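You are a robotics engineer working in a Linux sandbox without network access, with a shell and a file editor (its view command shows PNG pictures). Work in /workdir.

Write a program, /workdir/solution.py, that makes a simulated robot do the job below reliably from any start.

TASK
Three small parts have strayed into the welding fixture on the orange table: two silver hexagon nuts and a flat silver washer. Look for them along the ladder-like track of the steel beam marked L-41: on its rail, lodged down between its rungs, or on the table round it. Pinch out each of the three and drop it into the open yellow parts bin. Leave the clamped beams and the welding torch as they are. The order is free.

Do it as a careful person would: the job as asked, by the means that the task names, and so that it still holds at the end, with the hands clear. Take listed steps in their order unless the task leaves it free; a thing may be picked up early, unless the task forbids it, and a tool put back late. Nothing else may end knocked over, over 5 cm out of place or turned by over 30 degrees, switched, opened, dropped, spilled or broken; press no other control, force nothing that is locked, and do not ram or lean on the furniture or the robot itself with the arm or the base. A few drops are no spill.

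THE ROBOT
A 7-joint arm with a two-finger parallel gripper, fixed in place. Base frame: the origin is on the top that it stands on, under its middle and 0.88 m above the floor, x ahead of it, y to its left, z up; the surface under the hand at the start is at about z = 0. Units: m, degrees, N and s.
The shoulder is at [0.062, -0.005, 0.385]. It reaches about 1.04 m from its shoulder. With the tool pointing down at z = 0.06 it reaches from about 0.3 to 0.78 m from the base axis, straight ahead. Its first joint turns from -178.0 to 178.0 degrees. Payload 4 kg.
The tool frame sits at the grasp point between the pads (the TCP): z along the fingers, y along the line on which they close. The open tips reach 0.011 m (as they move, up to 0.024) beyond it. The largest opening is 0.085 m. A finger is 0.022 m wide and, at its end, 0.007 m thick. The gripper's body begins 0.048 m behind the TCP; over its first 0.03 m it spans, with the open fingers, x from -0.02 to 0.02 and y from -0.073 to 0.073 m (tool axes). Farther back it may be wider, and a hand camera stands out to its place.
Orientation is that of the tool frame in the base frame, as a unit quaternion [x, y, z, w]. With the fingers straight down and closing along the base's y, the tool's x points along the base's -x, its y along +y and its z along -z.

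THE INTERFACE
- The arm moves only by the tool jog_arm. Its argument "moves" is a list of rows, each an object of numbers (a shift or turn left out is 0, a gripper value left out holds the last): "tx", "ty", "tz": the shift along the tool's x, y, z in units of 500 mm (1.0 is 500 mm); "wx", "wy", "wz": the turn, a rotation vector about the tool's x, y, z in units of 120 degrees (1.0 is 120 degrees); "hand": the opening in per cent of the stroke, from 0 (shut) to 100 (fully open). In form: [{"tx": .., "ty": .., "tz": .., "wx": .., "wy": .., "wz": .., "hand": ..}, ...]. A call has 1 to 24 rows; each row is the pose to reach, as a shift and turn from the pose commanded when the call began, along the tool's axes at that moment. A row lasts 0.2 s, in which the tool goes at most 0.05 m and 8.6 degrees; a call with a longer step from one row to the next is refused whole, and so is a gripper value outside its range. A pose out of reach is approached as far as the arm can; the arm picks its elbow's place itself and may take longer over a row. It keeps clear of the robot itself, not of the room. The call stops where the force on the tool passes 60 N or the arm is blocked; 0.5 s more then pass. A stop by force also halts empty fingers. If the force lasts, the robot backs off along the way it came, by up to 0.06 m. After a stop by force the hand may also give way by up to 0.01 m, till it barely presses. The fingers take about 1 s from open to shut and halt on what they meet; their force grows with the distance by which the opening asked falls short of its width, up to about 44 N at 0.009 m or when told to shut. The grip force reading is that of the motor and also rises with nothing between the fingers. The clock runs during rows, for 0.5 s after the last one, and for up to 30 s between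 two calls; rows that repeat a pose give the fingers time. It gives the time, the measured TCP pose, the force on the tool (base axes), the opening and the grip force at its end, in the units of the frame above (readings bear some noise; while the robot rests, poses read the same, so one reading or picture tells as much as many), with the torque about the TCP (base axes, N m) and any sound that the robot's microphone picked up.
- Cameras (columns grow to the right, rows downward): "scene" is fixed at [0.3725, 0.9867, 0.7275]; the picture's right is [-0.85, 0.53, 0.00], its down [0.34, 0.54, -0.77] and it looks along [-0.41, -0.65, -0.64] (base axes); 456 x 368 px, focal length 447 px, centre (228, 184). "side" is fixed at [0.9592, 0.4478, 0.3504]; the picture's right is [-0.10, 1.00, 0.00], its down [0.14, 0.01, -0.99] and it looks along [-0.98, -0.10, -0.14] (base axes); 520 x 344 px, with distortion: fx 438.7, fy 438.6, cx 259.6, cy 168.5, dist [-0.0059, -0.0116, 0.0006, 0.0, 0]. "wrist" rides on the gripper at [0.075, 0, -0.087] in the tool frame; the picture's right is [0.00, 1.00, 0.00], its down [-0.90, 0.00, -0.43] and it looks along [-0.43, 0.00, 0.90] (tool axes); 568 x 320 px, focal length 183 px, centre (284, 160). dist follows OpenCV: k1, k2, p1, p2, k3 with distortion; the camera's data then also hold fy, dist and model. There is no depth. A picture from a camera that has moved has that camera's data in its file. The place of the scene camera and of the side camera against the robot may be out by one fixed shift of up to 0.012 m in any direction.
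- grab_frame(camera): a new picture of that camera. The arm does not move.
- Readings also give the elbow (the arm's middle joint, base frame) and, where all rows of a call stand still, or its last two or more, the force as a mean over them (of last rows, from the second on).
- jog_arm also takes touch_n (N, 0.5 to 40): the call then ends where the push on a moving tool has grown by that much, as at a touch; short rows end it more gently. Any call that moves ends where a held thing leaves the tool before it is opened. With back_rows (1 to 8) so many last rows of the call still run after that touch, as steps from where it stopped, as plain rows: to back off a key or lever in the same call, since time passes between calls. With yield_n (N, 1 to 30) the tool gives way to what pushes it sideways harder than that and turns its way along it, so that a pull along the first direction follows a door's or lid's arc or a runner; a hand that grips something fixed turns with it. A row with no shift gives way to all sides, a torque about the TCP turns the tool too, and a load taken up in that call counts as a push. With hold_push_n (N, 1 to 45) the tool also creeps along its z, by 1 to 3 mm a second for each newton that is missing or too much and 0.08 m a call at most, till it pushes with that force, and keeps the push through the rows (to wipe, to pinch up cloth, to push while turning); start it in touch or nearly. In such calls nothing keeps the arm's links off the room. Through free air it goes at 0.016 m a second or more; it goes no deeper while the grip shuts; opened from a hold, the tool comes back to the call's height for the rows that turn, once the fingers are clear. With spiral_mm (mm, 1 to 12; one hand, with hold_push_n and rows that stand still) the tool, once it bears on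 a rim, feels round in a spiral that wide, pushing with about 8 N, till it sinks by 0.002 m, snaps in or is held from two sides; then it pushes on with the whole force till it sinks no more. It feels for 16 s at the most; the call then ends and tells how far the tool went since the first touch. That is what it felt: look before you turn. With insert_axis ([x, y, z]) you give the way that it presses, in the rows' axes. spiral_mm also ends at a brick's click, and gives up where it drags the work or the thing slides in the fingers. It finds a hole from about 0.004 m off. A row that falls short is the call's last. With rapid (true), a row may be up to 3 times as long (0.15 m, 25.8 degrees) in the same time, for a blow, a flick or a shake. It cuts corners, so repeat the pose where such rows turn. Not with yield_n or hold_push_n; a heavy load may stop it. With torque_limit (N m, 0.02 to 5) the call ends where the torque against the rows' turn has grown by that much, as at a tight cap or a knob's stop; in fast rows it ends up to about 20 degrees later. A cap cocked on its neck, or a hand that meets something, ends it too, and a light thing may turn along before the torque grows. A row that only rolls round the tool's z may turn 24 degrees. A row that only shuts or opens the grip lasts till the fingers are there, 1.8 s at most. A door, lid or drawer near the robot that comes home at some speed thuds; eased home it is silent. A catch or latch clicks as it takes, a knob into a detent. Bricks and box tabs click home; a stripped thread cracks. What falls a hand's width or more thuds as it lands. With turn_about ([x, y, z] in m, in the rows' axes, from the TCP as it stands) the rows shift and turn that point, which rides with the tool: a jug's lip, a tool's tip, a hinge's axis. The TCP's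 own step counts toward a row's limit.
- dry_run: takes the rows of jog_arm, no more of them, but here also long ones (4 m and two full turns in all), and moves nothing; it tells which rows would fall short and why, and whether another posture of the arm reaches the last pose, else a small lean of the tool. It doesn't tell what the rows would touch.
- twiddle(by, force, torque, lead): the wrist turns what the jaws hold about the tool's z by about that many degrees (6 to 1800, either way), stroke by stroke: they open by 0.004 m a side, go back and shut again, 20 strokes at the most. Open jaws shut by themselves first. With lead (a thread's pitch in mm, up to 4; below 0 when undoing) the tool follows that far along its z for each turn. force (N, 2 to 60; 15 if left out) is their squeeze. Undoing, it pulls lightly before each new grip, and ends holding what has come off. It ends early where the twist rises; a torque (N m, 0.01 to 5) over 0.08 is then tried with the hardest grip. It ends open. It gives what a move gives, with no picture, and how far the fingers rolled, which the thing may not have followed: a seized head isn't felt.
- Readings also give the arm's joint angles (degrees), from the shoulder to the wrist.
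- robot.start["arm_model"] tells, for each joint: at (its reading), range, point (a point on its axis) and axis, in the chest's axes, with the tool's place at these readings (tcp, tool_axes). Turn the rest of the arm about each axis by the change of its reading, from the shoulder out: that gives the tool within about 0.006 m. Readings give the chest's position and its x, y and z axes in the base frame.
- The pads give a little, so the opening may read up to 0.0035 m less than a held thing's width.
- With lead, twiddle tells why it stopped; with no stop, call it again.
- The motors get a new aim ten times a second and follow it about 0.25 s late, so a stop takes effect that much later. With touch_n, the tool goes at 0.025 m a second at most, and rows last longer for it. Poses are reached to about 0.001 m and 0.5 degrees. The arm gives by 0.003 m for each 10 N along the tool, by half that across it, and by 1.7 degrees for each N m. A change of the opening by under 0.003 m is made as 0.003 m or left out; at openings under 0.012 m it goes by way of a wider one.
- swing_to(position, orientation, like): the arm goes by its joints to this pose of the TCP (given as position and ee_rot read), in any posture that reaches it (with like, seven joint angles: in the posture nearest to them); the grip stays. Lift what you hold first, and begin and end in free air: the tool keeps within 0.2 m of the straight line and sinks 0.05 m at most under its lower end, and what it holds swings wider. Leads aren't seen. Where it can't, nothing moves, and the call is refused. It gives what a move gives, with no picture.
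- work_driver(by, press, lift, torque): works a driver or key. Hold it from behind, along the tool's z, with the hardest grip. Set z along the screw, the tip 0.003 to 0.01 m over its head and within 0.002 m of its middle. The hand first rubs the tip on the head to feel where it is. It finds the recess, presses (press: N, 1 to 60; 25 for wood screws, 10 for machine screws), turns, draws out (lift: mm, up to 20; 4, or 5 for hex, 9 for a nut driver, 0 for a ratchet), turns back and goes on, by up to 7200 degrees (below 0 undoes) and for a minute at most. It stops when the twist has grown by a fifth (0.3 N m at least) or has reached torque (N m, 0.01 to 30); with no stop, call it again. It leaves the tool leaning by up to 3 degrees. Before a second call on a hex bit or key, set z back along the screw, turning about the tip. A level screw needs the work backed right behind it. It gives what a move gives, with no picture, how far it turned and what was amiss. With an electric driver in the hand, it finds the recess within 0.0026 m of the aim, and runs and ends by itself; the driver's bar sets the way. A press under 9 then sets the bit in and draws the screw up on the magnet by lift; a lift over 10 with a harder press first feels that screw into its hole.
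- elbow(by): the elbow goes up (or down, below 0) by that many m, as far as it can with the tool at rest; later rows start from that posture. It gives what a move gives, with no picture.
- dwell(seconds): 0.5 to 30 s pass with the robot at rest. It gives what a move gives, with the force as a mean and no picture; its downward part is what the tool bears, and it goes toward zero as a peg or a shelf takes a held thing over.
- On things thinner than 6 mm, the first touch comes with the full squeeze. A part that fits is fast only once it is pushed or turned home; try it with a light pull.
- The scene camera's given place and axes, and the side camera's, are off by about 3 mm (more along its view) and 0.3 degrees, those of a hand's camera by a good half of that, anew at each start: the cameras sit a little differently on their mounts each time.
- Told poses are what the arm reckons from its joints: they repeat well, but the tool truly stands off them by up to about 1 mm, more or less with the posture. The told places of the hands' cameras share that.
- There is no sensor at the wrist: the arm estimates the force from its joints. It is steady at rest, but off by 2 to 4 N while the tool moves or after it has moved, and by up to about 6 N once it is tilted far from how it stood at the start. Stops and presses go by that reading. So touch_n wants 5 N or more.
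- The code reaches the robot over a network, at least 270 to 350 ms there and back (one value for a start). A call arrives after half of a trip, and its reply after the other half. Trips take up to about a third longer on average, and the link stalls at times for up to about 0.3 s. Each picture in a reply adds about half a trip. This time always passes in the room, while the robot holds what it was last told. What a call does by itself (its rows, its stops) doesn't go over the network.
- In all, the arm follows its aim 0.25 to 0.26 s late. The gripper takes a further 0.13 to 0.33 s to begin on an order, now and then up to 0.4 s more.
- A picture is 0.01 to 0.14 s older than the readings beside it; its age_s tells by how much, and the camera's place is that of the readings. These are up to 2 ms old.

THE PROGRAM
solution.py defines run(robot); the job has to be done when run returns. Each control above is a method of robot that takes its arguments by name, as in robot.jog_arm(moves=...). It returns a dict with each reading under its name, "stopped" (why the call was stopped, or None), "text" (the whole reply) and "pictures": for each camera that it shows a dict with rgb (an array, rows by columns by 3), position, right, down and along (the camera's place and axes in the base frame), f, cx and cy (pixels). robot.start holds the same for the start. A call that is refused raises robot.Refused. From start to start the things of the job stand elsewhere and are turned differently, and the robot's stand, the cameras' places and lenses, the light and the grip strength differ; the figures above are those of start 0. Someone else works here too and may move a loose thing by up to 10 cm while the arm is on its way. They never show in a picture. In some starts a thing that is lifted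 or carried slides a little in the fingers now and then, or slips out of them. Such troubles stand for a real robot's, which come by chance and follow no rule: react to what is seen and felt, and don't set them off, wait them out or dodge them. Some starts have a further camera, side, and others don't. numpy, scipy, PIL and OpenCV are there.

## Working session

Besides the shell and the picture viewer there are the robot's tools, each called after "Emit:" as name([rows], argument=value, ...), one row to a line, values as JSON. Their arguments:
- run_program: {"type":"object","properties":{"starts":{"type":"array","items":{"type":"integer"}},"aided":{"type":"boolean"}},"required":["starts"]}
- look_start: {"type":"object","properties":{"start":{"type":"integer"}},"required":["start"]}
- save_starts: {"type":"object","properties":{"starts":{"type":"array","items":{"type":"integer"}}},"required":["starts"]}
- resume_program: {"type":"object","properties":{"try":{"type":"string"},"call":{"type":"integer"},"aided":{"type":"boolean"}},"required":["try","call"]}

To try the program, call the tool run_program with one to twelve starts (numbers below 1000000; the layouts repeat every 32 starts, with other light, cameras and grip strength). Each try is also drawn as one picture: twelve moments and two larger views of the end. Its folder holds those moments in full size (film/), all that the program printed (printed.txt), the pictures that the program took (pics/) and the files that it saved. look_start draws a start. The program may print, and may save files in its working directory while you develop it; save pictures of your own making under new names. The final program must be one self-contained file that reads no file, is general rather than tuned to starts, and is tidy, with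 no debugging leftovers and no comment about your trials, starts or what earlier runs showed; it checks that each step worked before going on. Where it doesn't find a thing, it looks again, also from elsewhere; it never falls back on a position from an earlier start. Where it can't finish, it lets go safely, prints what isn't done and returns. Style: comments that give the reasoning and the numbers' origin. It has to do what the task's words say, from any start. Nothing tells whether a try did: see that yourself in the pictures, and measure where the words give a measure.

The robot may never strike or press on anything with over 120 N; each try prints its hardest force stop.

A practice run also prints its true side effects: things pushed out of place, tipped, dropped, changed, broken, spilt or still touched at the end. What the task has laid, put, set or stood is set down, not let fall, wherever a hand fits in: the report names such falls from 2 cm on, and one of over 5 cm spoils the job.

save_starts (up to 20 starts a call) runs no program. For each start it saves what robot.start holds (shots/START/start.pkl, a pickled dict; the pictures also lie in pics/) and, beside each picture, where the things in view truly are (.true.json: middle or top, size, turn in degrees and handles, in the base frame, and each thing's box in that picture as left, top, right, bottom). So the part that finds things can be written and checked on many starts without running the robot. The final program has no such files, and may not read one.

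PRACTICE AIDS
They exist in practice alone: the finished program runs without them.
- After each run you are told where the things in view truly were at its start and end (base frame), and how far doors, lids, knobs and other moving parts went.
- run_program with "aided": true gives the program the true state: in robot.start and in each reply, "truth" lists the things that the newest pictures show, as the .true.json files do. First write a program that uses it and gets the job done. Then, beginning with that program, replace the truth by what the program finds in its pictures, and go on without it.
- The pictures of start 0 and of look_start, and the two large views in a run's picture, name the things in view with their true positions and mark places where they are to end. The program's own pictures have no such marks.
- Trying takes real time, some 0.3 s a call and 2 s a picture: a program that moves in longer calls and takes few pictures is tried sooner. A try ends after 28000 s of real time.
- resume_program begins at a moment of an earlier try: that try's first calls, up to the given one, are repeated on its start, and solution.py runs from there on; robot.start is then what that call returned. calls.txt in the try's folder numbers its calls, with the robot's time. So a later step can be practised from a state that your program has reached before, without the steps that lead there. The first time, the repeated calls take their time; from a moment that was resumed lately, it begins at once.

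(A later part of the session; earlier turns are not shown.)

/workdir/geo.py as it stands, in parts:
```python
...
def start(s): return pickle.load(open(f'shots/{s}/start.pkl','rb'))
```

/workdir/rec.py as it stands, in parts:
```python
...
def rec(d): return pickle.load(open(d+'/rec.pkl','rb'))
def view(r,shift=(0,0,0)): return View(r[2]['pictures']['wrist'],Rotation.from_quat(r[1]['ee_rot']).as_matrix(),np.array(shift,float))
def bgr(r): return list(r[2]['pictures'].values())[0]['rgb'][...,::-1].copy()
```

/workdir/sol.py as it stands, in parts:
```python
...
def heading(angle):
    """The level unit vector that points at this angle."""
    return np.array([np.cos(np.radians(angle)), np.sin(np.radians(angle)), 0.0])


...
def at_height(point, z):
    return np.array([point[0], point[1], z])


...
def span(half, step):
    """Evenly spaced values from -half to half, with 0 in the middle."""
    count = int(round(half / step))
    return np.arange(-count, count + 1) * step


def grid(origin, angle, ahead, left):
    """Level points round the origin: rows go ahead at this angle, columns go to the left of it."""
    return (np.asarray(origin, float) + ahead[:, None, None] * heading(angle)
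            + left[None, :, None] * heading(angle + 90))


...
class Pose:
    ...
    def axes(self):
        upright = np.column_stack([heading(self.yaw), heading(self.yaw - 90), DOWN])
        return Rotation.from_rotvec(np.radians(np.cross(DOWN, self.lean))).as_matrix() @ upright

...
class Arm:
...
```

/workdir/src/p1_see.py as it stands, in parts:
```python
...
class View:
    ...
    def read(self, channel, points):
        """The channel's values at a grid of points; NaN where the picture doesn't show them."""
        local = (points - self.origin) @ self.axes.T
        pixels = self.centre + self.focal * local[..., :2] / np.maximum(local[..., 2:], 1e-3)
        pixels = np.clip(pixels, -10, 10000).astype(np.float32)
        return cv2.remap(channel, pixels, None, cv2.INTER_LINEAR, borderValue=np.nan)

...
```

```bash
cd /workdir; cat src/p4_job.py src/dev_tail.py src/x_hold.py build.sh rec.py sm.py
```

```text
# ---------------------------------------------------------------------------------------------
# The job.
# ---------------------------------------------------------------------------------------------

# Least scores that count as found. From above, the bin scores 0.7 to 1 and the beam 0.4 to 0.8;
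# with the hand over it, half of the bin's outline is hidden.
BIN_SEEN, BIN_HALF_SEEN, BEAM_SEEN = 0.55, 0.3, 0.25
OVERVIEW, OVER_BIN, SURVEY, CLOSE = 0.50, 0.37, 0.33, 0.27      # heights of the camera
ANY_ANGLE = range(0, 360, 3)


class Job:
    def __init__(self, robot):
        self.arm = Arm(robot)
        self.bin = self.beam = None
        self.first_views = []     # of the ladder, before anything was touched
        self.calibrated = False
        self.leads = []           # places at which to look for a part, in turn
        self.failures = []        # (place, yaw) of the grasps that came to nothing
        self.taken_from = None    # the grasp of the part in the hand
        self.contents = []        # places of the parts seen in the bin
        self.released = 0

    # -- Finding ------------------------------------------------------------------------------

    def find_fixture(self):
        """Find the bin, and the beam beside it. The start's pictures only tell which way to look."""
        pictures, tool_axes = self.arm.robot.start['pictures'], self.arm.pose.axes
        spots = [yellowest_spot(View(pictures[name], tool_axes if name == 'wrist' else None))
                 for name in ('scene', 'side', 'wrist') if name in pictures]
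        for spot in spots:
            radius, bearing = polar(spot)
            views = []
            for turn in (-10, -28, 8, -46):
                aim = min(bearing + turn, 100)      # beyond that the arm nears its mast
                view = self.arm.look_from(cartesian(np.clip(radius, 0.45, 0.6), aim, OVERVIEW), aim - 90)
                if view is None:
                    continue
                views.append(view)
                if self.bin is None:
                    found = fit_bin([view], spot, 0.3, range(0, 360, 4))
                    self.bin = found if found.score > BIN_SEEN else None
                if self.bin is not None and self.beam is None:
                    # The other beam lies over 0.5 m from the bin.
                    found = fit_beam([view], self.bin.centre, np.arange(0, 360, 1.5), 0.38, 0.6, 0.002)
                    self.beam = found if found.score > BEAM_SEEN else None
                if self.beam is not None and self.look_into_bin(views[:2]):
                    return True
        return False

    def look_into_bin(self, earlier=None):
        """Find the bin anew from above, wherever it has been pushed, and see what lies in it.

        One view can mistake the low front for the back; with earlier ones from elsewhere it can't.
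        """
        for height in (OVER_BIN, OVERVIEW, OVER_BIN):
            yaw = min((self.bin.angle + 90, self.bin.angle - 90), key=lambda yaw: abs(wrap(yaw - self.arm.pose.yaw)))
            view = self.arm.look_from(at_height(self.bin.centre, height) + 0.015 * heading(yaw), yaw)
            if view is None:
                continue
            angles = self.bin.angle + span(30, 3)
            found = fit_bin([view], self.bin.centre, 0.2, np.r_[angles, angles + 180] if earlier else angles)
            if found.score > BIN_SEEN:
                moved = level_distance(found.centre, self.bin.centre)
                self.bin = found
                if earlier:
                    both = fit_bin([view] + earlier, found.centre, 0.04, np.r_[angles, angles + 180])
                    self.bin = fit_bin([view], found.centre, 0.04, both.angle + span(6, 1.5))
                if moved < 0.04:        # else the walls hid part of the floor
                    self.contents = parts_in_bin(view, self.bin)
                    return True
        return False

    def refine_beam(self, views, near, length):
        _, along = self.beam.coordinates(near)
        found = fit_beam(views, self.beam.place(0, along), self.beam.angle + span(1.5, 0.25), 0.012, length, 0.0005)
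        if found.score > BEAM_SEEN:
            self.beam = found

    def sightings(self, view, within):
        """The rings in a view that lie round this beam and outside the bin, each once."""
        outline = Block(self.bin.centre, self.bin.angle, BIN_LENGTH, BIN_WIDTH, BIN_TOP)
        found = []
        for part in spot_rings(view, within):
            across, _ = self.beam.coordinates(view.slide(part.top, BEAM_TOP))
            over_beam = -GAP / 2 - RAIL < across < GAP / 2 + STRIP
            over_rail = -GAP / 2 - RAIL + 0.005 < across < -GAP / 2 - 0.005
            if ((over_beam if part.floor > BEAM_TOP / 2 else not over_rail) and -0.45 < across < 0.2
                    and outline.distance(view.slide(part.top, BIN_FLOOR)) > 0
                    and all(level_distance(view.slide(part.top, other.top[2]), other.top) > 0.012 for other in found)):
                found.append(part)
        return found

    def add_lead(self, place):
        if all(level_distance(place, lead) > 0.025 for lead in self.leads):
            self.leads.append(place)

    def survey(self):
        """Look along the ladder, and if that shows too few parts, along the table on both sides."""
        for across in (0.0, -0.17, 0.13):
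            _, nearest = self.beam.coordinates(SHOULDER)
            way = np.sign(self.beam.coordinates(self.bin.centre)[1] - nearest)
            # Over the stretch that the arm reaches, and so close together that no rung hides a part from all.
            places = [self.beam.place(across, nearest + way * along, SURVEY) for along in np.arange(0.67, 0.2, -0.15)]
            views = [view for view in (self.arm.look_from(place, self.beam.angle) for place in places) if view]
            if not self.first_views:
                self.first_views = views
                self.refine_beam(views, np.mean(places, axis=0), 0.7)
            for view in views:
                for part in self.sightings(view, 0.2):
                    self.add_lead(part.top)
            if len(self.leads) >= max(len(WANTED) - max(self.released, len(self.contents)), 1):
                break
        # Clear the top of the beam first, so that the hand never reaches down past a loose part.
        self.leads.sort(key=lambda lead: (-round(lead[2] / BEAM_TOP), level_distance(lead, self.arm.pose.position)))

    def inspect(self, lead):
        """Look closely for the part next to a lead: (part, the obstacles round it), or None."""
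        view = self.arm.look_from(at_height(lead, CLOSE), self.beam.angle)
        seen = self.sightings(view, 0.16) if view else []
        if not seen:
            return None
        first = min(seen, key=lambda part: level_distance(part.top, lead))
        for part in seen:
            if part is not first:
                self.add_lead(part.top)
        # Two more views from along the beam, where the rails hide nothing, give the height. Until
        # the camera's true place on the hand is known, one more is taken with the hand turned round.
        above = at_height(first.top, CLOSE)
        looks = [(above + way * 0.045 * heading(self.beam.angle + 90), self.beam.angle) for way in (-1, 1)]
        if not self.calibrated:
            looks.append((above, polar(above)[1] - np.copysign(95, self.arm.pose.roll)))
        views = [view] + [other for other in (self.arm.look_from(*look) for look in looks) if other]
        measured = measure(views, first.top, (NUT, WASHER))
        if measured is None:
            return None
        part, shift = measured
        self.leads = [lead for lead in self.leads if level_distance(lead, part.top) > 0.025]

        # Parts lie on the table, on the beam or on the fixture's low plates. The first two levels
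        # are known, and what the measured height is off by is the camera's shift along the tool.
        rise = min((part.floor - level for level in (0.0, BEAM_TOP)), key=abs)
        rise = rise if abs(rise) < (0.003 if self.calibrated else 0.008) else 0.0
        part.top[2] -= rise
        if not self.calibrated and len(views) == 4:
            self.calibrated = True
            self.arm.camera_shift += [*shift, rise]
            self.refine_beam(self.first_views, np.mean([view.origin for view in self.first_views], axis=0), 0.7)

        rungs = []
        if abs(self.beam.coordinates(part.top)[0]) < GAP / 2 and part.floor < BEAM_TOP - 0.01:
            self.refine_beam(views, part.top, 0.3)
            rungs = find_rungs(views, self.beam, self.beam.coordinates(part.top)[1])
        return part, beam_blocks(self.beam, rungs) + bin_walls(self.bin) + [ROBOT_PLATE]

    # -- Handling -----------------------------------------------------------------------------

    def feel_down(self, pose):
        """Bring the tips down on the level of the pose. False if the hand meets something higher."""
        z = pose.position[2]
        if self.arm.move(pose.at(z + 0.006), touch_n=8) and self.arm.move(pose.at(z - 0.005), step=0.001, touch_n=5):
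            # No touch: the tips have passed by a narrow support, which they must not grip.
            self.arm.move(pose.at(z + 0.001))
        return self.arm.pose.position[2] < z + 0.005

    def pinch_washer(self):
        """A firm squeeze pops the thin washer out from the tips' ends, so aim for 1 to 7 N."""
        asked = 2 * WASHER.outer - 0.0007       # the pads give about that much
        for _ in range(8):
            self.arm.grip(asked)
            force = self.arm.reading['grasp_force']
            if 1 < force < 7:
                return True
            asked += 0.0002 if force >= 7 else -0.0002
            if asked < 2 * WASHER.outer - 0.0016:
                break
            self.arm.grip(2 * WASHER.outer + 0.004)     # the jaws ignore changes under 3 mm
        return False

    def holds_nut(self):
        return 0.005 < self.arm.opening < 2 * NUT.outer + 0.003

    def pick(self, part, grasp, trust):
        """Pinch the part and lift it. With trust, go on even if the last look doesn't show it."""
        self.arm.grip(part.kind.opening)
        # From 0.09 m up the part shows over the fingers, and the camera sees into the gap.
        hover = grasp.at(max(part.top[2] + 0.09, BEAM_TOP + 0.055))
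        if not self.arm.travel(hover) or not self.arm.stands_at(hover):
            print(f"The hand didn't get over the {part.kind.name}.")
            return False
        score, top = fit_ring(self.arm.look(), part.kind, part.top, 0.006)
        if score > RING_SEEN / 2 and level_distance(top, part.top) < 0.004:
            closing = heading(grasp.yaw - 90)
            grasp = grasp.shifted(closing * (closing @ (top - part.top)))
        elif not trust:
            print(f'The {part.kind.name} no longer shows where it was.')
            return False
        held = False
        if not self.feel_down(grasp):
            print(f'The hand met something on its way down to the {part.kind.name}.')
        else:
            if part.kind is WASHER:
                held = self.pinch_washer()
            else:
                self.arm.grip(0)
                held = self.holds_nut()
            if not held:
                print(f'The jaws found no {part.kind.name}.')
                self.arm.grip(part.kind.opening)
        self.taken_from = grasp if held else None
        self.arm.move(grasp.at(TRAVEL), step=0.03)
        return held

    def bin_has_stayed(self):
        """Check from just over the bin, which is loose, that it stands where it did; else find it anew."""
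        found = fit_bin([self.arm.look()], self.bin.centre, 0.13, self.bin.angle + span(21, 3))
        if found.score < BIN_HALF_SEEN:
            self.look_into_bin()
            return False
        if level_distance(found.centre, self.bin.centre) < 0.012 and abs(found.angle - self.bin.angle) < 7:
            return True
        self.contents = [place + found.centre - self.bin.centre for place in self.contents]
        self.bin = found
        return False

    def deliver(self, part):
        """Take the held part into the bin and let it go. False if the hand found no way in."""
        for _ in range(6):
            release = plan_release(self.bin, part.kind.opening, self.contents)
            if release is None:
                return False
            # Look before the tips pass the rim, and again once they are just under it.
            inside = release.at(max(release.position[2], BIN_TOP + 0.01))
            if not (self.arm.travel(release.at(TRAVEL), step=0.03) and self.bin_has_stayed()
                    and self.arm.move(inside, touch_n=6) and self.bin_has_stayed()):
                continue
            if not self.arm.move(release, touch_n=6):
                self.look_into_bin()
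                continue
            if part.kind is not WASHER and not self.holds_nut():
                raise Slipped
            self.let_go(part.kind.opening)
            self.released += 1
            return True
        return False

    def let_go(self, opening):
        self.arm.grip(opening)
        self.taken_from = None
        self.arm.move(self.arm.pose.at(TRAVEL))

    def put_back(self):
        """Set the held part down where it came from."""
        self.arm.travel(self.taken_from.at(TRAVEL))
        self.arm.move(self.taken_from.shifted(-0.001 * DOWN), touch_n=6)
        self.let_go(self.arm.opening + 0.008)

    def fetch(self, lead):
        """One go at the part next to a lead. Whatever goes wrong leaves a new lead."""
        found = self.inspect(lead)
        if found is None:
            return
        part, blocks = found
        failed = [yaw for place, yaw in self.failures if level_distance(place, part.top) < 0.004]
        grasp = plan_grasp(part, self.beam, blocks, failed[1:])
        if grasp is None:
            print(f'The hand has no room round the {part.kind.name}.')
            return
        try:
            if not self.pick(part, grasp, trust=bool(failed)):
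                self.failures.append((part.top, grasp.yaw))
                if len(failed) < 5:
                    self.leads.insert(0 if len(failed) < 2 else len(self.leads), part.top)
                return
            if not self.deliver(part):
                print(f'Found no way into the bin with the {part.kind.name}.')
                self.put_back()
        except Slipped:
            print(f'The {part.kind.name} slipped out of the fingers.')
            self.taken_from = None
            self.leads.insert(0, self.arm.pose.position)
        self.look_into_bin()

    def work(self):
        """Returns whether all parts are in the bin."""
        if not self.find_fixture():
            print('Found no beam beside the bin.' if self.bin else 'Found no yellow bin.')
            return False
        surveys = 0
        for _ in range(24):
            if self.leads:
                self.fetch(self.leads.pop(0))
            elif len(self.contents) >= len(WANTED):
                return True
            elif surveys < 4:
                surveys += 1
                self.survey()
                # Parts that touch in the bin look like one. Then it counts that none is left outside.
                if not self.leads and self.released >= len(WANTED):
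                    return True
        return False


def run(robot):
    job = Job(robot)
    done = False
    try:
        done = job.work()
    except robot.Refused as refusal:
        print(f'The robot refused a call: {refusal}')
    if done:
        print('Done: both nuts and the washer lie in the bin.')
    else:
        print(f'Not done: {len(job.contents)} of the {len(WANTED)} parts were seen in the bin, '
              f'{job.released} let go in it.')


# ---- development logging only ----
import pickle as _pk, time as _tm, traceback as _tb, sys as _sys
_F = open('log.txt', 'w'); _REC = []
def _L(*a): print(*a, file=_F, flush=True)
def _r(x, n=4):
    if isinstance(x, np.ndarray): return np.round(x, n).tolist()
    if isinstance(x, (float, np.floating)): return round(float(x), n)
    if isinstance(x, (list, tuple)): return [_r(v, n) for v in x]
    if isinstance(x, Kind): return x.name
    if isinstance(x, (View, Block)): return '.'
    if hasattr(x, '__dataclass_fields__'): return {k: _r(getattr(x, k), n) for k in x.__dataclass_fields__}
    return x
class _Proxy:
    def __init__(s, r): s.r = r; s.start = r.start; s.Refused = r.Refused; s.n = 0; s.last = r.start; s.truth = {}
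    def jog_arm(s, **k):
        o = s.r.jog_arm(**k); s.n += 1; s.last = o
        _L('   jog', s.n, len(k['moves']), {a: b for a, b in k.items() if a != 'moves'}, round(k['moves'][0]['hand'] * .85, 1) if 'hand' in k['moves'][0] else '', 't', o['time'], o['position'], 'F', o['force'], o['grip_width'], o['grasp_force'], [round(j) for j in o['joint angles']], (o['stopped'] or '')[-60:], [l for l in o['text'].split('\n') if 'hear' in l] or '')
        return o
    def grab_frame(s, **k):
        o = s.r.grab_frame(**k); s.n += 1
        _REC.append((_sys._getframe(2).f_code.co_name + '/' + _sys._getframe(3).f_code.co_name, {a: b for a, b in s.last.items() if a != 'pictures'}, o))
        _L('   pic', s.n, '#%d' % (len(_REC) - 1), [(t['name'][:3], t['centre'], t.get('tilt')) for t in o.get('truth', []) if t['name'] in ('nut', 'washer', 'parts bin')])
        return o
    def __getattr__(s, n): return getattr(s.r, n)
def _wrap(f, name):
    def g(*a, **k):
        t = _tm.time(); o = f(*a, **k); _L(name, _r(o), '%.1fs' % (_tm.time() - t)); return o
    return g
for _n in 'fit_bin fit_beam find_rungs measure parts_in_bin plan_grasp plan_release plan_drag spot_lumps'.split():
    if _n in globals(): globals()[_n] = _wrap(globals()[_n], _n)
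for _n in 'sightings feel_down pick deliver'.split(): setattr(Job, _n, _wrap(getattr(Job, _n), _n))
_run = run
def run(robot):
    try: _run(_Proxy(robot))
    except Exception: _L(_tb.format_exc()); print(_tb.format_exc()[-600:])
    finally: _pk.dump(_REC, open('rec.pkl', 'wb'))

def run(robot):
    arm=Arm(robot); out=open('hold.txt','w')
    T=robot.start['truth']
    A=abs([t for t in T if t['name']=='washer'][0]['yaw']+90)<10
    ang=0 if A else -90
    along=heading(ang+90); across=heading(ang)
    def nut(near):
        o=robot.grab_frame(camera='wrist')
        c=[t for t in o['truth'] if t['name']=='nut']
        return min(c,key=lambda t:np.linalg.norm(np.array(t['centre'])-near),default=None)
    home=across*0.187+along*0.50
    n=max([t for t in T if t['name']=='nut'],key=lambda t:t['centre'][2]); p=np.array(n['centre'])
    rng=np.random.default_rng(int(abs(robot.start['position'][0])*1e4))
    conds=[(c,h) for c in ('corner','flat') for h in ('hard','light')]
    for k,i in enumerate(list(rng.permutation(4))+list(rng.permutation(4))):
        c,h=conds[i]
        for _ in range(2):
            arm.travel(Pose(at_height(p,0.165),ang)); arm.grip(0.027)
            n=nut(p); p=np.array(n['centre'])
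            if abs(p[2]-0.074)>0.002 or n['tilt']>5: print('nut off',n['centre'],n['tilt']); return
            base=n['yaw']+90+(30 if c=='flat' else 0)
            yaw=min((base+60*j for j in range(-6,7)),key=lambda y:abs(y-ang))
            g=tips_at(at_height(p,0.07),yaw,np.zeros(3),0.027)
            arm.move(g.at(0.125)); n=nut(p)
            if level_distance(n['centre'],p)<0.002: break
            p=np.array(n['centre'])
        z=g.position[2]
        arm.move(g.at(z+0.006),touch_n=8); arm.move(g.at(z-0.005),step=0.001,touch_n=5)
        w=0.0187 if c=='corner' else 0.016
        arm.grip(0 if h=='hard' else w-0.0018)
        w0,f0=arm.opening,arm.reading['grasp_force']; t0=arm.reading['time']; lost=False; rel=None
        try:
            arm.move(g.at(z+0.02),step=0.03)
            for j in range(8):
                arm.move(Pose(at_height(home+along*(0.09 if j%2 else -0.09),z+0.02),yaw+(20 if j%2 else -20)),step=0.03)
            arm.move(Pose(at_height(home,z+0.02),ang)); n=nut(arm.pose.position); rel=np.round((np.array(n['centre'])-arm.pose.position)*1000,1).tolist(),n['tilt']
            arm.move(Pose(at_height(home,z+0.002),ang),step=0.01)
        except Slipped: lost=True
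        print(c,h,w0,f0,'LOST' if lost else 'ok',round(arm.reading['time']-t0,1),arm.opening,arm.reading['grasp_force'],rel,file=out,flush=True)
        p=at_height(arm.pose.position,0.074)
        arm.grip(0.027); arm.move(arm.pose.at(0.165))
#!/bin/bash
# build.sh [dev|final] [extra file]
cd /workdir; cat src/p[0-9]_*.py > sol.py
if [ "$1" = dev ]; then cat sol.py $2 src/dev_tail.py > solution.py; fi
if [ "$1" = final ]; then cp sol.py solution.py; fi
python3 -c "import sol"
import pickle, glob, numpy as np
from sol import *
def rec(d): return pickle.load(open(d+'/rec.pkl','rb'))
def view(r,shift=(0,0,0)): return View(r[2]['pictures']['wrist'],Rotation.from_quat(r[1]['ee_rot']).as_matrix(),np.array(shift,float))
def bgr(r): return list(r[2]['pictures'].values())[0]['rgb'][...,::-1].copy()
import sys,glob,re
for d in sorted(glob.glob(f'runs/{sys.argv[1]}_*'),key=lambda d:int(d.split('start')[1])):
    L=open(d+'/log.txt').read().split('\n'); out=[]
    for l in L:
        m=re.search(r"'score': ([-\d.]+)",l)
        if l.startswith('fit_bin'): out.append('B%02.0f'%(100*float(m[1])))
        if l.startswith('fit_beam'): out.append('b%02.0f'%(100*float(m[1])))
        if l.startswith('find_rungs'): out.append(l.split(' ',1)[1].rsplit(' ',1)[0])
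        if l.startswith('measure'): out.append('M'+(m[1].split('.')[0] if m else 'None'))
        if l.startswith('parts_in_bin'): out.append('n%d'%(l.count('[')-1))
        if l.startswith('plan_grasp') and "'lean': [0.0, 0.0, 0.0]" not in l: out.append('LEAN' if 'lean' in l else 'NOPLAN')
        if 'left the tool' in l or 'thud' in l: out.append('LOST')
        if 'Traceback' in l: out.append('CRASH')
    print(d.split('start')[1],' '.join(out))
```

```bash
cd /workdir; for s in 1 2 9 18; do echo == $s; grep -B5 -A2 "left the tool" runs/012_start$s/log.txt | cut -c1-260; done
```

```text
== 1
   pic 54 #19 [('nut', [0.235, 0.4, 0.004], 0), ('par', [0.001, 0.617, 0.063], 0), ('nut', [-0.04, 0.614, 0.154], 0), ('was', [0.0, 0.616, 0.005], 0)]
fit_bin {'centre': [0.0, 0.62, 0.0], 'angle': 5.5, 'score': 0.5925} 0.1s
   jog 55 2 {'touch_n': 6}  t 105.7 [-0.0392, 0.613, 0.1347] F [0.7, -0.6, -0.4] 0.0189 22.9 [85, 62, -33, 64, 32, 62, -23]  
   pic 56 #20 [('nut', [0.235, 0.4, 0.004], 0), ('par', [0.001, 0.617, 0.063], 0), ('nut', [-0.039, 0.613, 0.114], 0), ('was', [0.0, 0.616, 0.005], 0)]
fit_bin {'centre': [0.0, 0.62, 0.0], 'angle': 5.5, 'score': 0.4365} 0.3s
   jog 57 2 {'touch_n': 6}  t 110.2 [-0.0398, 0.6133, 0.0642] F [1.3, 0.1, -0.7] 0.0 18.9 [86, 68, -30, 65, 34, 56, -24] ng left the tool; the commanded pose is now the measured one 
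   jog 58 3 {}  t 111.7 [-0.0393, 0.6131, 0.1756] F [1.3, -1.0, -0.3] 0.0 18.8 [85, 58, -32, 62, 30, 66, -21]  
   jog 59 4 {}  t 113.3 [0.0056, 0.5575, 0.2834] F [0.4, 0.8, 0.3] 0.0 18.4 [77, 45, -37, 72, 27, 72, -19]  
--
feel_down True 3.4s
   jog 75 1 {} 0.0 t 139.7 [0.2347, 0.4, 0.0258] F [0.8, -0.5, 0.3] 0.0189 22.9 [60, 53, -6, 112, 15, 10, -78]  
   jog 76 5 {}  t 141.5 [0.2347, 0.3987, 0.1746] F [0.5, -0.6, -2.7] 0.0189 22.9 [56, 34, -13, 111, 10, 31, -75]  
pick True 8.1s
plan_release {'position': [-0.0228, 0.6481, 0.0652], 'yaw': 95.5, 'lean': [-0.7706, 7.9628, 0.0]} 0.1s
   jog 77 14 {}  t 144.8 [0.0241, 0.6228, 0.1742] F [1.5, -0.4, -1.1] 0.0 18.9 [78, 54, -31, 73, 31, 53, -31] ng left the tool; the commanded pose is now the measured one ['heard: thud']
   jog 78 4 {}  t 146.4 [0.0055, 0.5571, 0.2835] F [0.1, 1.0, -0.7] 0.0 18.5 [77, 45, -37, 72, 27, 72, -19]  
   pic 79 #27 [('nut', [0.054, 0.621, 0.012], 90), ('par', [0.001, 0.617, 0.063], 0), ('nut', [-0.04, 0.613, 0.008], 0), ('was', [0.0, 0.616, 0.005], 0)]
== 2
pick True 9.0s
plan_release {'position': [0.0092, 0.7989, 0.0694], 'yaw': 397.0, 'lean': [-1.4133, 15.9375, 0.0]} 0.1s
   jog 58 16 {}  t 119.3 [0.0094, 0.7986, 0.1747] F [-1.0, -1.8, 1.5] 0.0187 24.5 [93, 73, -3, 23, 3, 68, -57]  
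   pic 59 #19 [('nut', [0.009, 0.804, 0.154], 13), ('par', [-0.008, 0.767, 0.063], 0), ('nut', [0.202, 0.615, 0.074], 0), ('was', [-0.035, 0.776, 0.005], 0)]
fit_bin {'centre': [-0.0101, 0.7664, 0.0], 'angle': 307.0, 'score': 0.4372} 0.1s
   jog 60 1 {'touch_n': 6}  t 121.5 [0.0094, 0.7986, 0.1565] F [-0.7, -1.2, 2.0] 0.0 20.0 [93, 74, -3, 24, 3, 66, -57] ng left the tool; the commanded pose is now the measured one ['heard: thud']
   jog 61 1 {}  t 122.5 [0.0096, 0.7978, 0.1741] F [0.0, -1.6, -0.1] 0.0 20.9 [93, 73, -3, 24, 3, 67, -57]  
   jog 62 5 {}  t 124.4 [-0.0274, 0.7208, 0.2748] F [2.6, -1.3, 0.7] 0.0 20.1 [96, 61, -7, 30, 7, 80, -32]  
== 9
   pic 73 #25 [('nut', [0.235, 0.4, 0.004], 0), ('par', [0.006, 0.544, 0.063], 0), ('nut', [0.043, 0.529, 0.008], 0), ('was', [0.002, 0.547, 0.005], 0)]
   jog 74 3 {'touch_n': 8}  t 131.3 [0.2345, 0.3971, 0.0309] F [1.6, 0.1, -1.9] 0.0276 0.1 [64, 52, -1, 114, -6, 10, -59]  
   jog 75 11 {'touch_n': 5}  t 134.3 [0.2354, 0.3976, 0.0251] F [0.1, 0.2, -0.9] 0.0276 0.1 [63, 53, -2, 113, -6, 9, -58] ose now lies on the row's line, as far along as the tool got 
feel_down True 3.8s
   jog 76 1 {} 0.0 t 135.9 [0.2344, 0.398, 0.0253] F [0.2, 0.5, 0.4] 0.0189 31.1 [63, 53, -2, 114, -6, 9, -58]  
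   jog 77 5 {}  t 137.6 [0.2342, 0.3964, 0.1422] F [0.0, 0.5, -0.4] 0.0 25.0 [65, 37, 0, 113, -6, 26, -60] ng left the tool; the commanded pose is now the measured one 
   jog 78 1 {}  t 138.6 [0.2344, 0.3962, 0.1752] F [-0.3, 0.7, -0.8] 0.0 25.2 [65, 32, 1, 112, -5, 31, -60]  
   jog 79 10 {}  t 141.4 [-0.0132, 0.4849, 0.2826] F [0.4, 0.0, 0.1] 0.0 24.9 [88, 32, -17, 88, 10, 62, -36]  
== 18
feel_down True 3.4s
   jog 72 1 {} 0.0 t 136.7 [0.2013, 0.6162, 0.0941] F [0.0, 2.3, 1.3] 0.0189 36.5 [75, 62, -5, 62, 5, 56, -80]  
   jog 73 3 {}  t 138.2 [0.2011, 0.615, 0.1735] F [0.7, -0.2, -1.5] 0.0189 36.4 [75, 56, -5, 60, 4, 64, -80]  
pick True 9.0s
plan_release {'position': [0.0264, 0.6161, 0.0639], 'yaw': 155.5, 'lean': [-0.0, 0.0, 0.0]} 0.0s
   jog 74 20 {}  t 142.7 [0.0446, 0.6178, 0.1748] F [-0.9, 0.4, -0.2] 0.0 28.8 [77, 59, -34, 63, 31, 67, 30] ng left the tool; the commanded pose is now the measured one ['heard: thud']
   jog 75 3 {}  t 144.1 [0.0725, 0.6162, 0.2833] F [-0.1, 0.8, -2.0] 0.0 29.2 [74, 53, -39, 56, 31, 80, 50]  
   pic 76 #25 [('nut', [-0.007, 0.595, 0.012], 90), ('par', [0.02, 0.641, 0.063], 0), ('nut', [0.058, 0.621, 0.008], 0), ('was', [0.017, 0.642, 0.005], 0)]
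```

```bash
cd /workdir; ./build.sh dev; cat mont.py; cat > t1.py <<'E'
from rec import *
R=rec('runs/012_start9')
for i,r in enumerate(R): print(i,r[0],np.round(r[2]['pictures']['wrist']['position'],3))
ims=[bgr(R[i]) for i in (0,3,5,27,30,31)]
cv2.imwrite('my/s9.png',np.vstack([np.hstack(ims[i:i+2]) for i in (0,2,4)]))
E
python3 t1.py
```

```text
import cv2,sys,numpy as np
def mont(files,cols,out,scale=1.0,labels=None):
    ims=[cv2.imread(f) if isinstance(f,str) else f for f in files]
    if scale!=1: ims=[cv2.resize(i,None,fx=scale,fy=scale,interpolation=cv2.INTER_CUBIC if scale>1 else cv2.INTER_AREA) for i in ims]
    h=max(i.shape[0] for i in ims); w=max(i.shape[1] for i in ims)
    rows=(len(ims)+cols-1)//cols
    M=np.zeros((rows*h,cols*w,3),np.uint8)
    for k,i in enumerate(ims):
        i=i.copy()
        if labels: cv2.putText(i,str(labels[k]),(3,14),cv2.FONT_HERSHEY_SIMPLEX,0.5,(0,255,0),1)
        M[k//cols*h:k//cols*h+i.shape[0],k%cols*w:k%cols*w+i.shape[1]]=i
    cv2.imwrite(out,M)
0 look_from/find_fixture [0.056 0.549 0.5  ]
1 look_from/find_fixture [0.225 0.526 0.501]
2 look_from/look_into_bin [0.011 0.559 0.37 ]
3 look_from/<genexpr> [0.241 0.67  0.328]
4 look_from/<genexpr> [0.24  0.52  0.331]
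5 look_from/<genexpr> [0.241 0.371 0.33 ]
6 look_from/<genexpr> [0.241 0.221 0.331]
7 look_from/inspect [0.193 0.266 0.27 ]
8 look_from/<genexpr> [0.193 0.221 0.271]
9 look_from/<genexpr> [0.192 0.311 0.271]
10 look_from/<genexpr> [0.192 0.266 0.27 ]
11 pick/g [0.266 0.265 0.25 ]
12 bin_has_stayed/deliver [0.029 0.617 0.261]
13 bin_has_stayed/deliver [0.027 0.617 0.223]
14 look_from/look_into_bin [0.009 0.56  0.369]
15 look_from/inspect [0.204 0.566 0.27 ]
16 look_from/<genexpr> [0.202 0.52  0.271]
17 look_from/<genexpr> [0.202 0.61  0.27 ]
18 pick/g [0.276 0.566 0.256]
19 bin_has_stayed/deliver [0.068 0.602 0.263]
20 bin_has_stayed/deliver [0.067 0.601 0.222]
21 look_from/look_into_bin [0.011 0.557 0.37 ]
22 look_from/inspect [0.237 0.404 0.272]
23 look_from/<genexpr> [0.234 0.354 0.27 ]
24 look_from/<genexpr> [0.235 0.446 0.27 ]
25 pick/g [0.31  0.39  0.213]
26 look_from/look_into_bin [0.01  0.556 0.37 ]
27 look_from/inspect [0.234 0.397 0.27 ]
28 look_from/inspect [0.226 0.445 0.27 ]
29 look_from/<genexpr> [0.239 0.669 0.332]
30 look_from/<genexpr> [0.241 0.52  0.33 ]
31 look_from/<genexpr> [0.241 0.371 0.332]
32 look_from/<genexpr> [0.24  0.222 0.33 ]
33 look_from/<genexpr> [0.07  0.671 0.329]
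34 look_from/<genexpr> [0.071 0.52  0.33 ]
35 look_from/<genexpr> [0.071 0.37  0.33 ]
36 look_from/<genexpr> [0.07 0.22 0.33]
37 look_from/<genexpr> [0.37  0.669 0.33 ]
38 look_from/<genexpr> [0.37  0.52  0.332]
39 look_from/<genexpr> [0.369 0.371 0.331]
40 look_from/<genexpr> [0.37  0.221 0.332]
41 look_from/<genexpr> [0.24  0.671 0.328]
42 look_from/<genexpr> [0.241 0.52  0.33 ]
43 look_from/<genexpr> [0.24  0.371 0.331]
44 look_from/<genexpr> [0.239 0.22  0.331]
45 look_from/<genexpr> [0.069 0.672 0.326]
46 look_from/<genexpr> [0.07  0.521 0.331]
47 look_from/<genexpr> [0.07 0.37 0.33]
48 look_from/<genexpr> [0.069 0.221 0.33 ]
49 look_from/<genexpr> [0.371 0.671 0.33 ]
50 look_from/<genexpr> [0.37  0.519 0.33 ]
51 look_from/<genexpr> [0.371 0.371 0.331]
52 look_from/<genexpr> [0.369 0.222 0.331]
53 look_from/<genexpr> [0.24  0.671 0.327]
54 look_from/<genexpr> [0.24  0.521 0.331]
55 look_from/<genexpr> [0.24  0.371 0.33 ]
56 look_from/<genexpr> [0.24  0.222 0.331]
57 look_from/<genexpr> [0.07  0.672 0.327]
58 look_from/<genexpr> [0.07 0.52 0.33]
59 look_from/<genexpr> [0.07  0.372 0.331]
60 look_from/<genexpr> [0.07  0.221 0.33 ]
61 look_from/<genexpr> [0.37 0.67 0.33]
62 look_from/<genexpr> [0.37 0.52 0.33]
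63 look_from/<genexpr> [0.372 0.372 0.331]
64 look_from/<genexpr> [0.37  0.221 0.33 ]
```

View /workdir/my/s9.png

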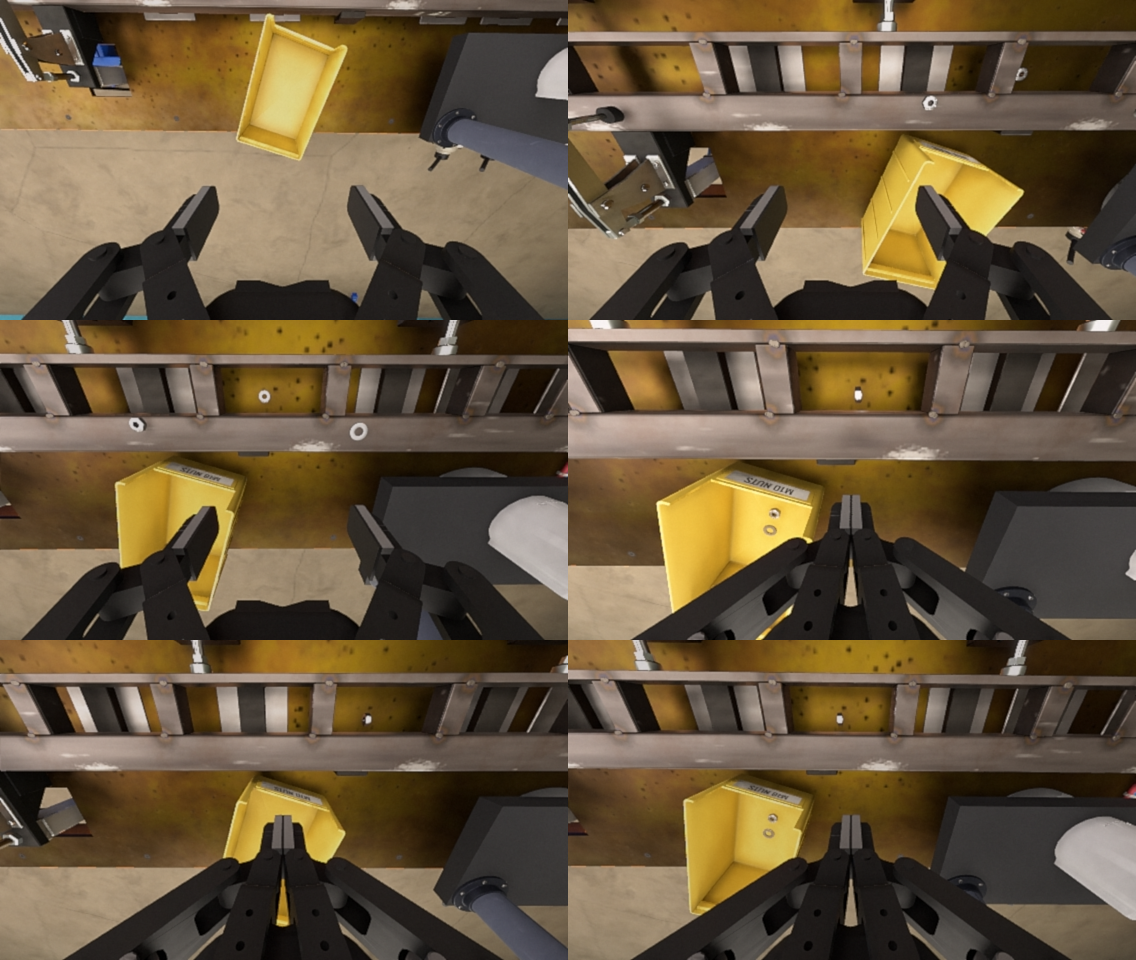

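View /workdir/start0/pics/000_scene.png

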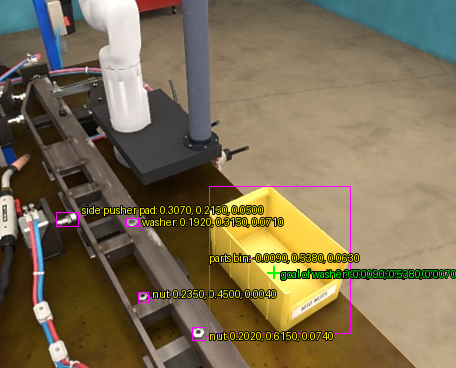

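```bash
cd /workdir; cat > src/x_drop.py <<'E'


# ---- stress: drop each part once on its way ----
import random as _rnd
_S = {'drops': 0, 'armed': None, 'seen': 0, 'done': []}
_mv = Arm.move
class _Dropper:
    def __init__(s, r): s.r = r; s.start = r.start; s.Refused = r.Refused
    def __getattr__(s, n): return getattr(s.r, n)
    def jog_arm(s, moves, **k):
        if _S['armed'] is not None and len(moves) > 1:
            if _S['armed'] < len(moves):
                i = _S['armed']; moves = [dict(m) for m in moves[:i + 3]]; moves[i]['hand'] = 36.0; _S['armed'] = None
                o = dict(s.r.jog_arm(moves=moves, **k)); o['stopped'] = 'FORCED: left the tool'
                print('forced drop at', o['position']); return o
            _S['armed'] -= len(moves)
        return s.r.jog_arm(moves=moves, **k)
_init = Arm.__init__
def _i(self, robot):
    _init(self, _Dropper(robot)); _rnd.seed(int(abs(robot.start['position'][0]) * 1e5) + SEED)
Arm.__init__ = _i
_grip = Arm.grip
def _g(self, opening):
    _grip(self, opening)
    holding = self.reading['grasp_force'] > 1 and self.opening > 0.005
    if holding and _S['drops'] < DROPS and (WASHER_TOO or opening == 0) and _rnd.random() < CHANCE:
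        _S['armed'] = _rnd.randint(*ROWS); _S['drops'] += 1
    else: _S['armed'] = None
Arm.grip = _g
E
cat > mkx.sh <<'E'
#!/bin/bash
# mkx.sh "SEED=1;DROPS=..." 
(echo; echo "$1"; cat src/x_drop.py) > src/x_cur.py; ./build.sh dev src/x_cur.py
E
chmod +x mkx.sh
cat > t2.py <<'E'
from rec import *
def lump_scores(view, points):
    ways = [heading(a) for a in range(0,360,30)]
    inside=np.mean([view.read(view.metal,points+w*r) for w,r in zip(ways,[0.0025,0.0055]*6)],axis=0)
    around=np.array([view.read(view.metal,points+w*0.0135) for w in ways])
    return np.where(np.isnan(around).any(axis=0),np.nan,inside-np.sort(around,axis=0)[-3])
R=rec('runs/012_start9')
ims=[]
for i in (3,5,27,30,31,35):
    v=view(R[i]); im=cv2.resize(bgr(R[i]),None,fx=1.5,fy=1.5)
    for z in (0.012,):
        P=grid(at_height(v.origin,z),0,span(0.2,0.0012),span(0.2,0.0012))
        s=np.nan_to_num(lump_scores(v,P)); b=(s==ndimage.maximum_filter(s,15))&(s>15)
        for p,sc in zip(P[b],s[b]):
            l=v.axes@(p-v.origin); u=((v.centre+v.focal*l[:2]/l[2])*1.5).astype(int)
            cv2.circle(im,tuple(map(int,u)),12,(0,255,0),1); cv2.putText(im,'%d'%sc,(int(u[0])+12,int(u[1])),0,0.45,(255,255,0),1)
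    ims.append(im[:300,150:700])
cv2.imwrite('my/s9l.png',np.vstack([np.hstack(ims[i:i+2]) for i in (0,2,4)]))
E
python3 t2.py
```

```text
(no output)
```

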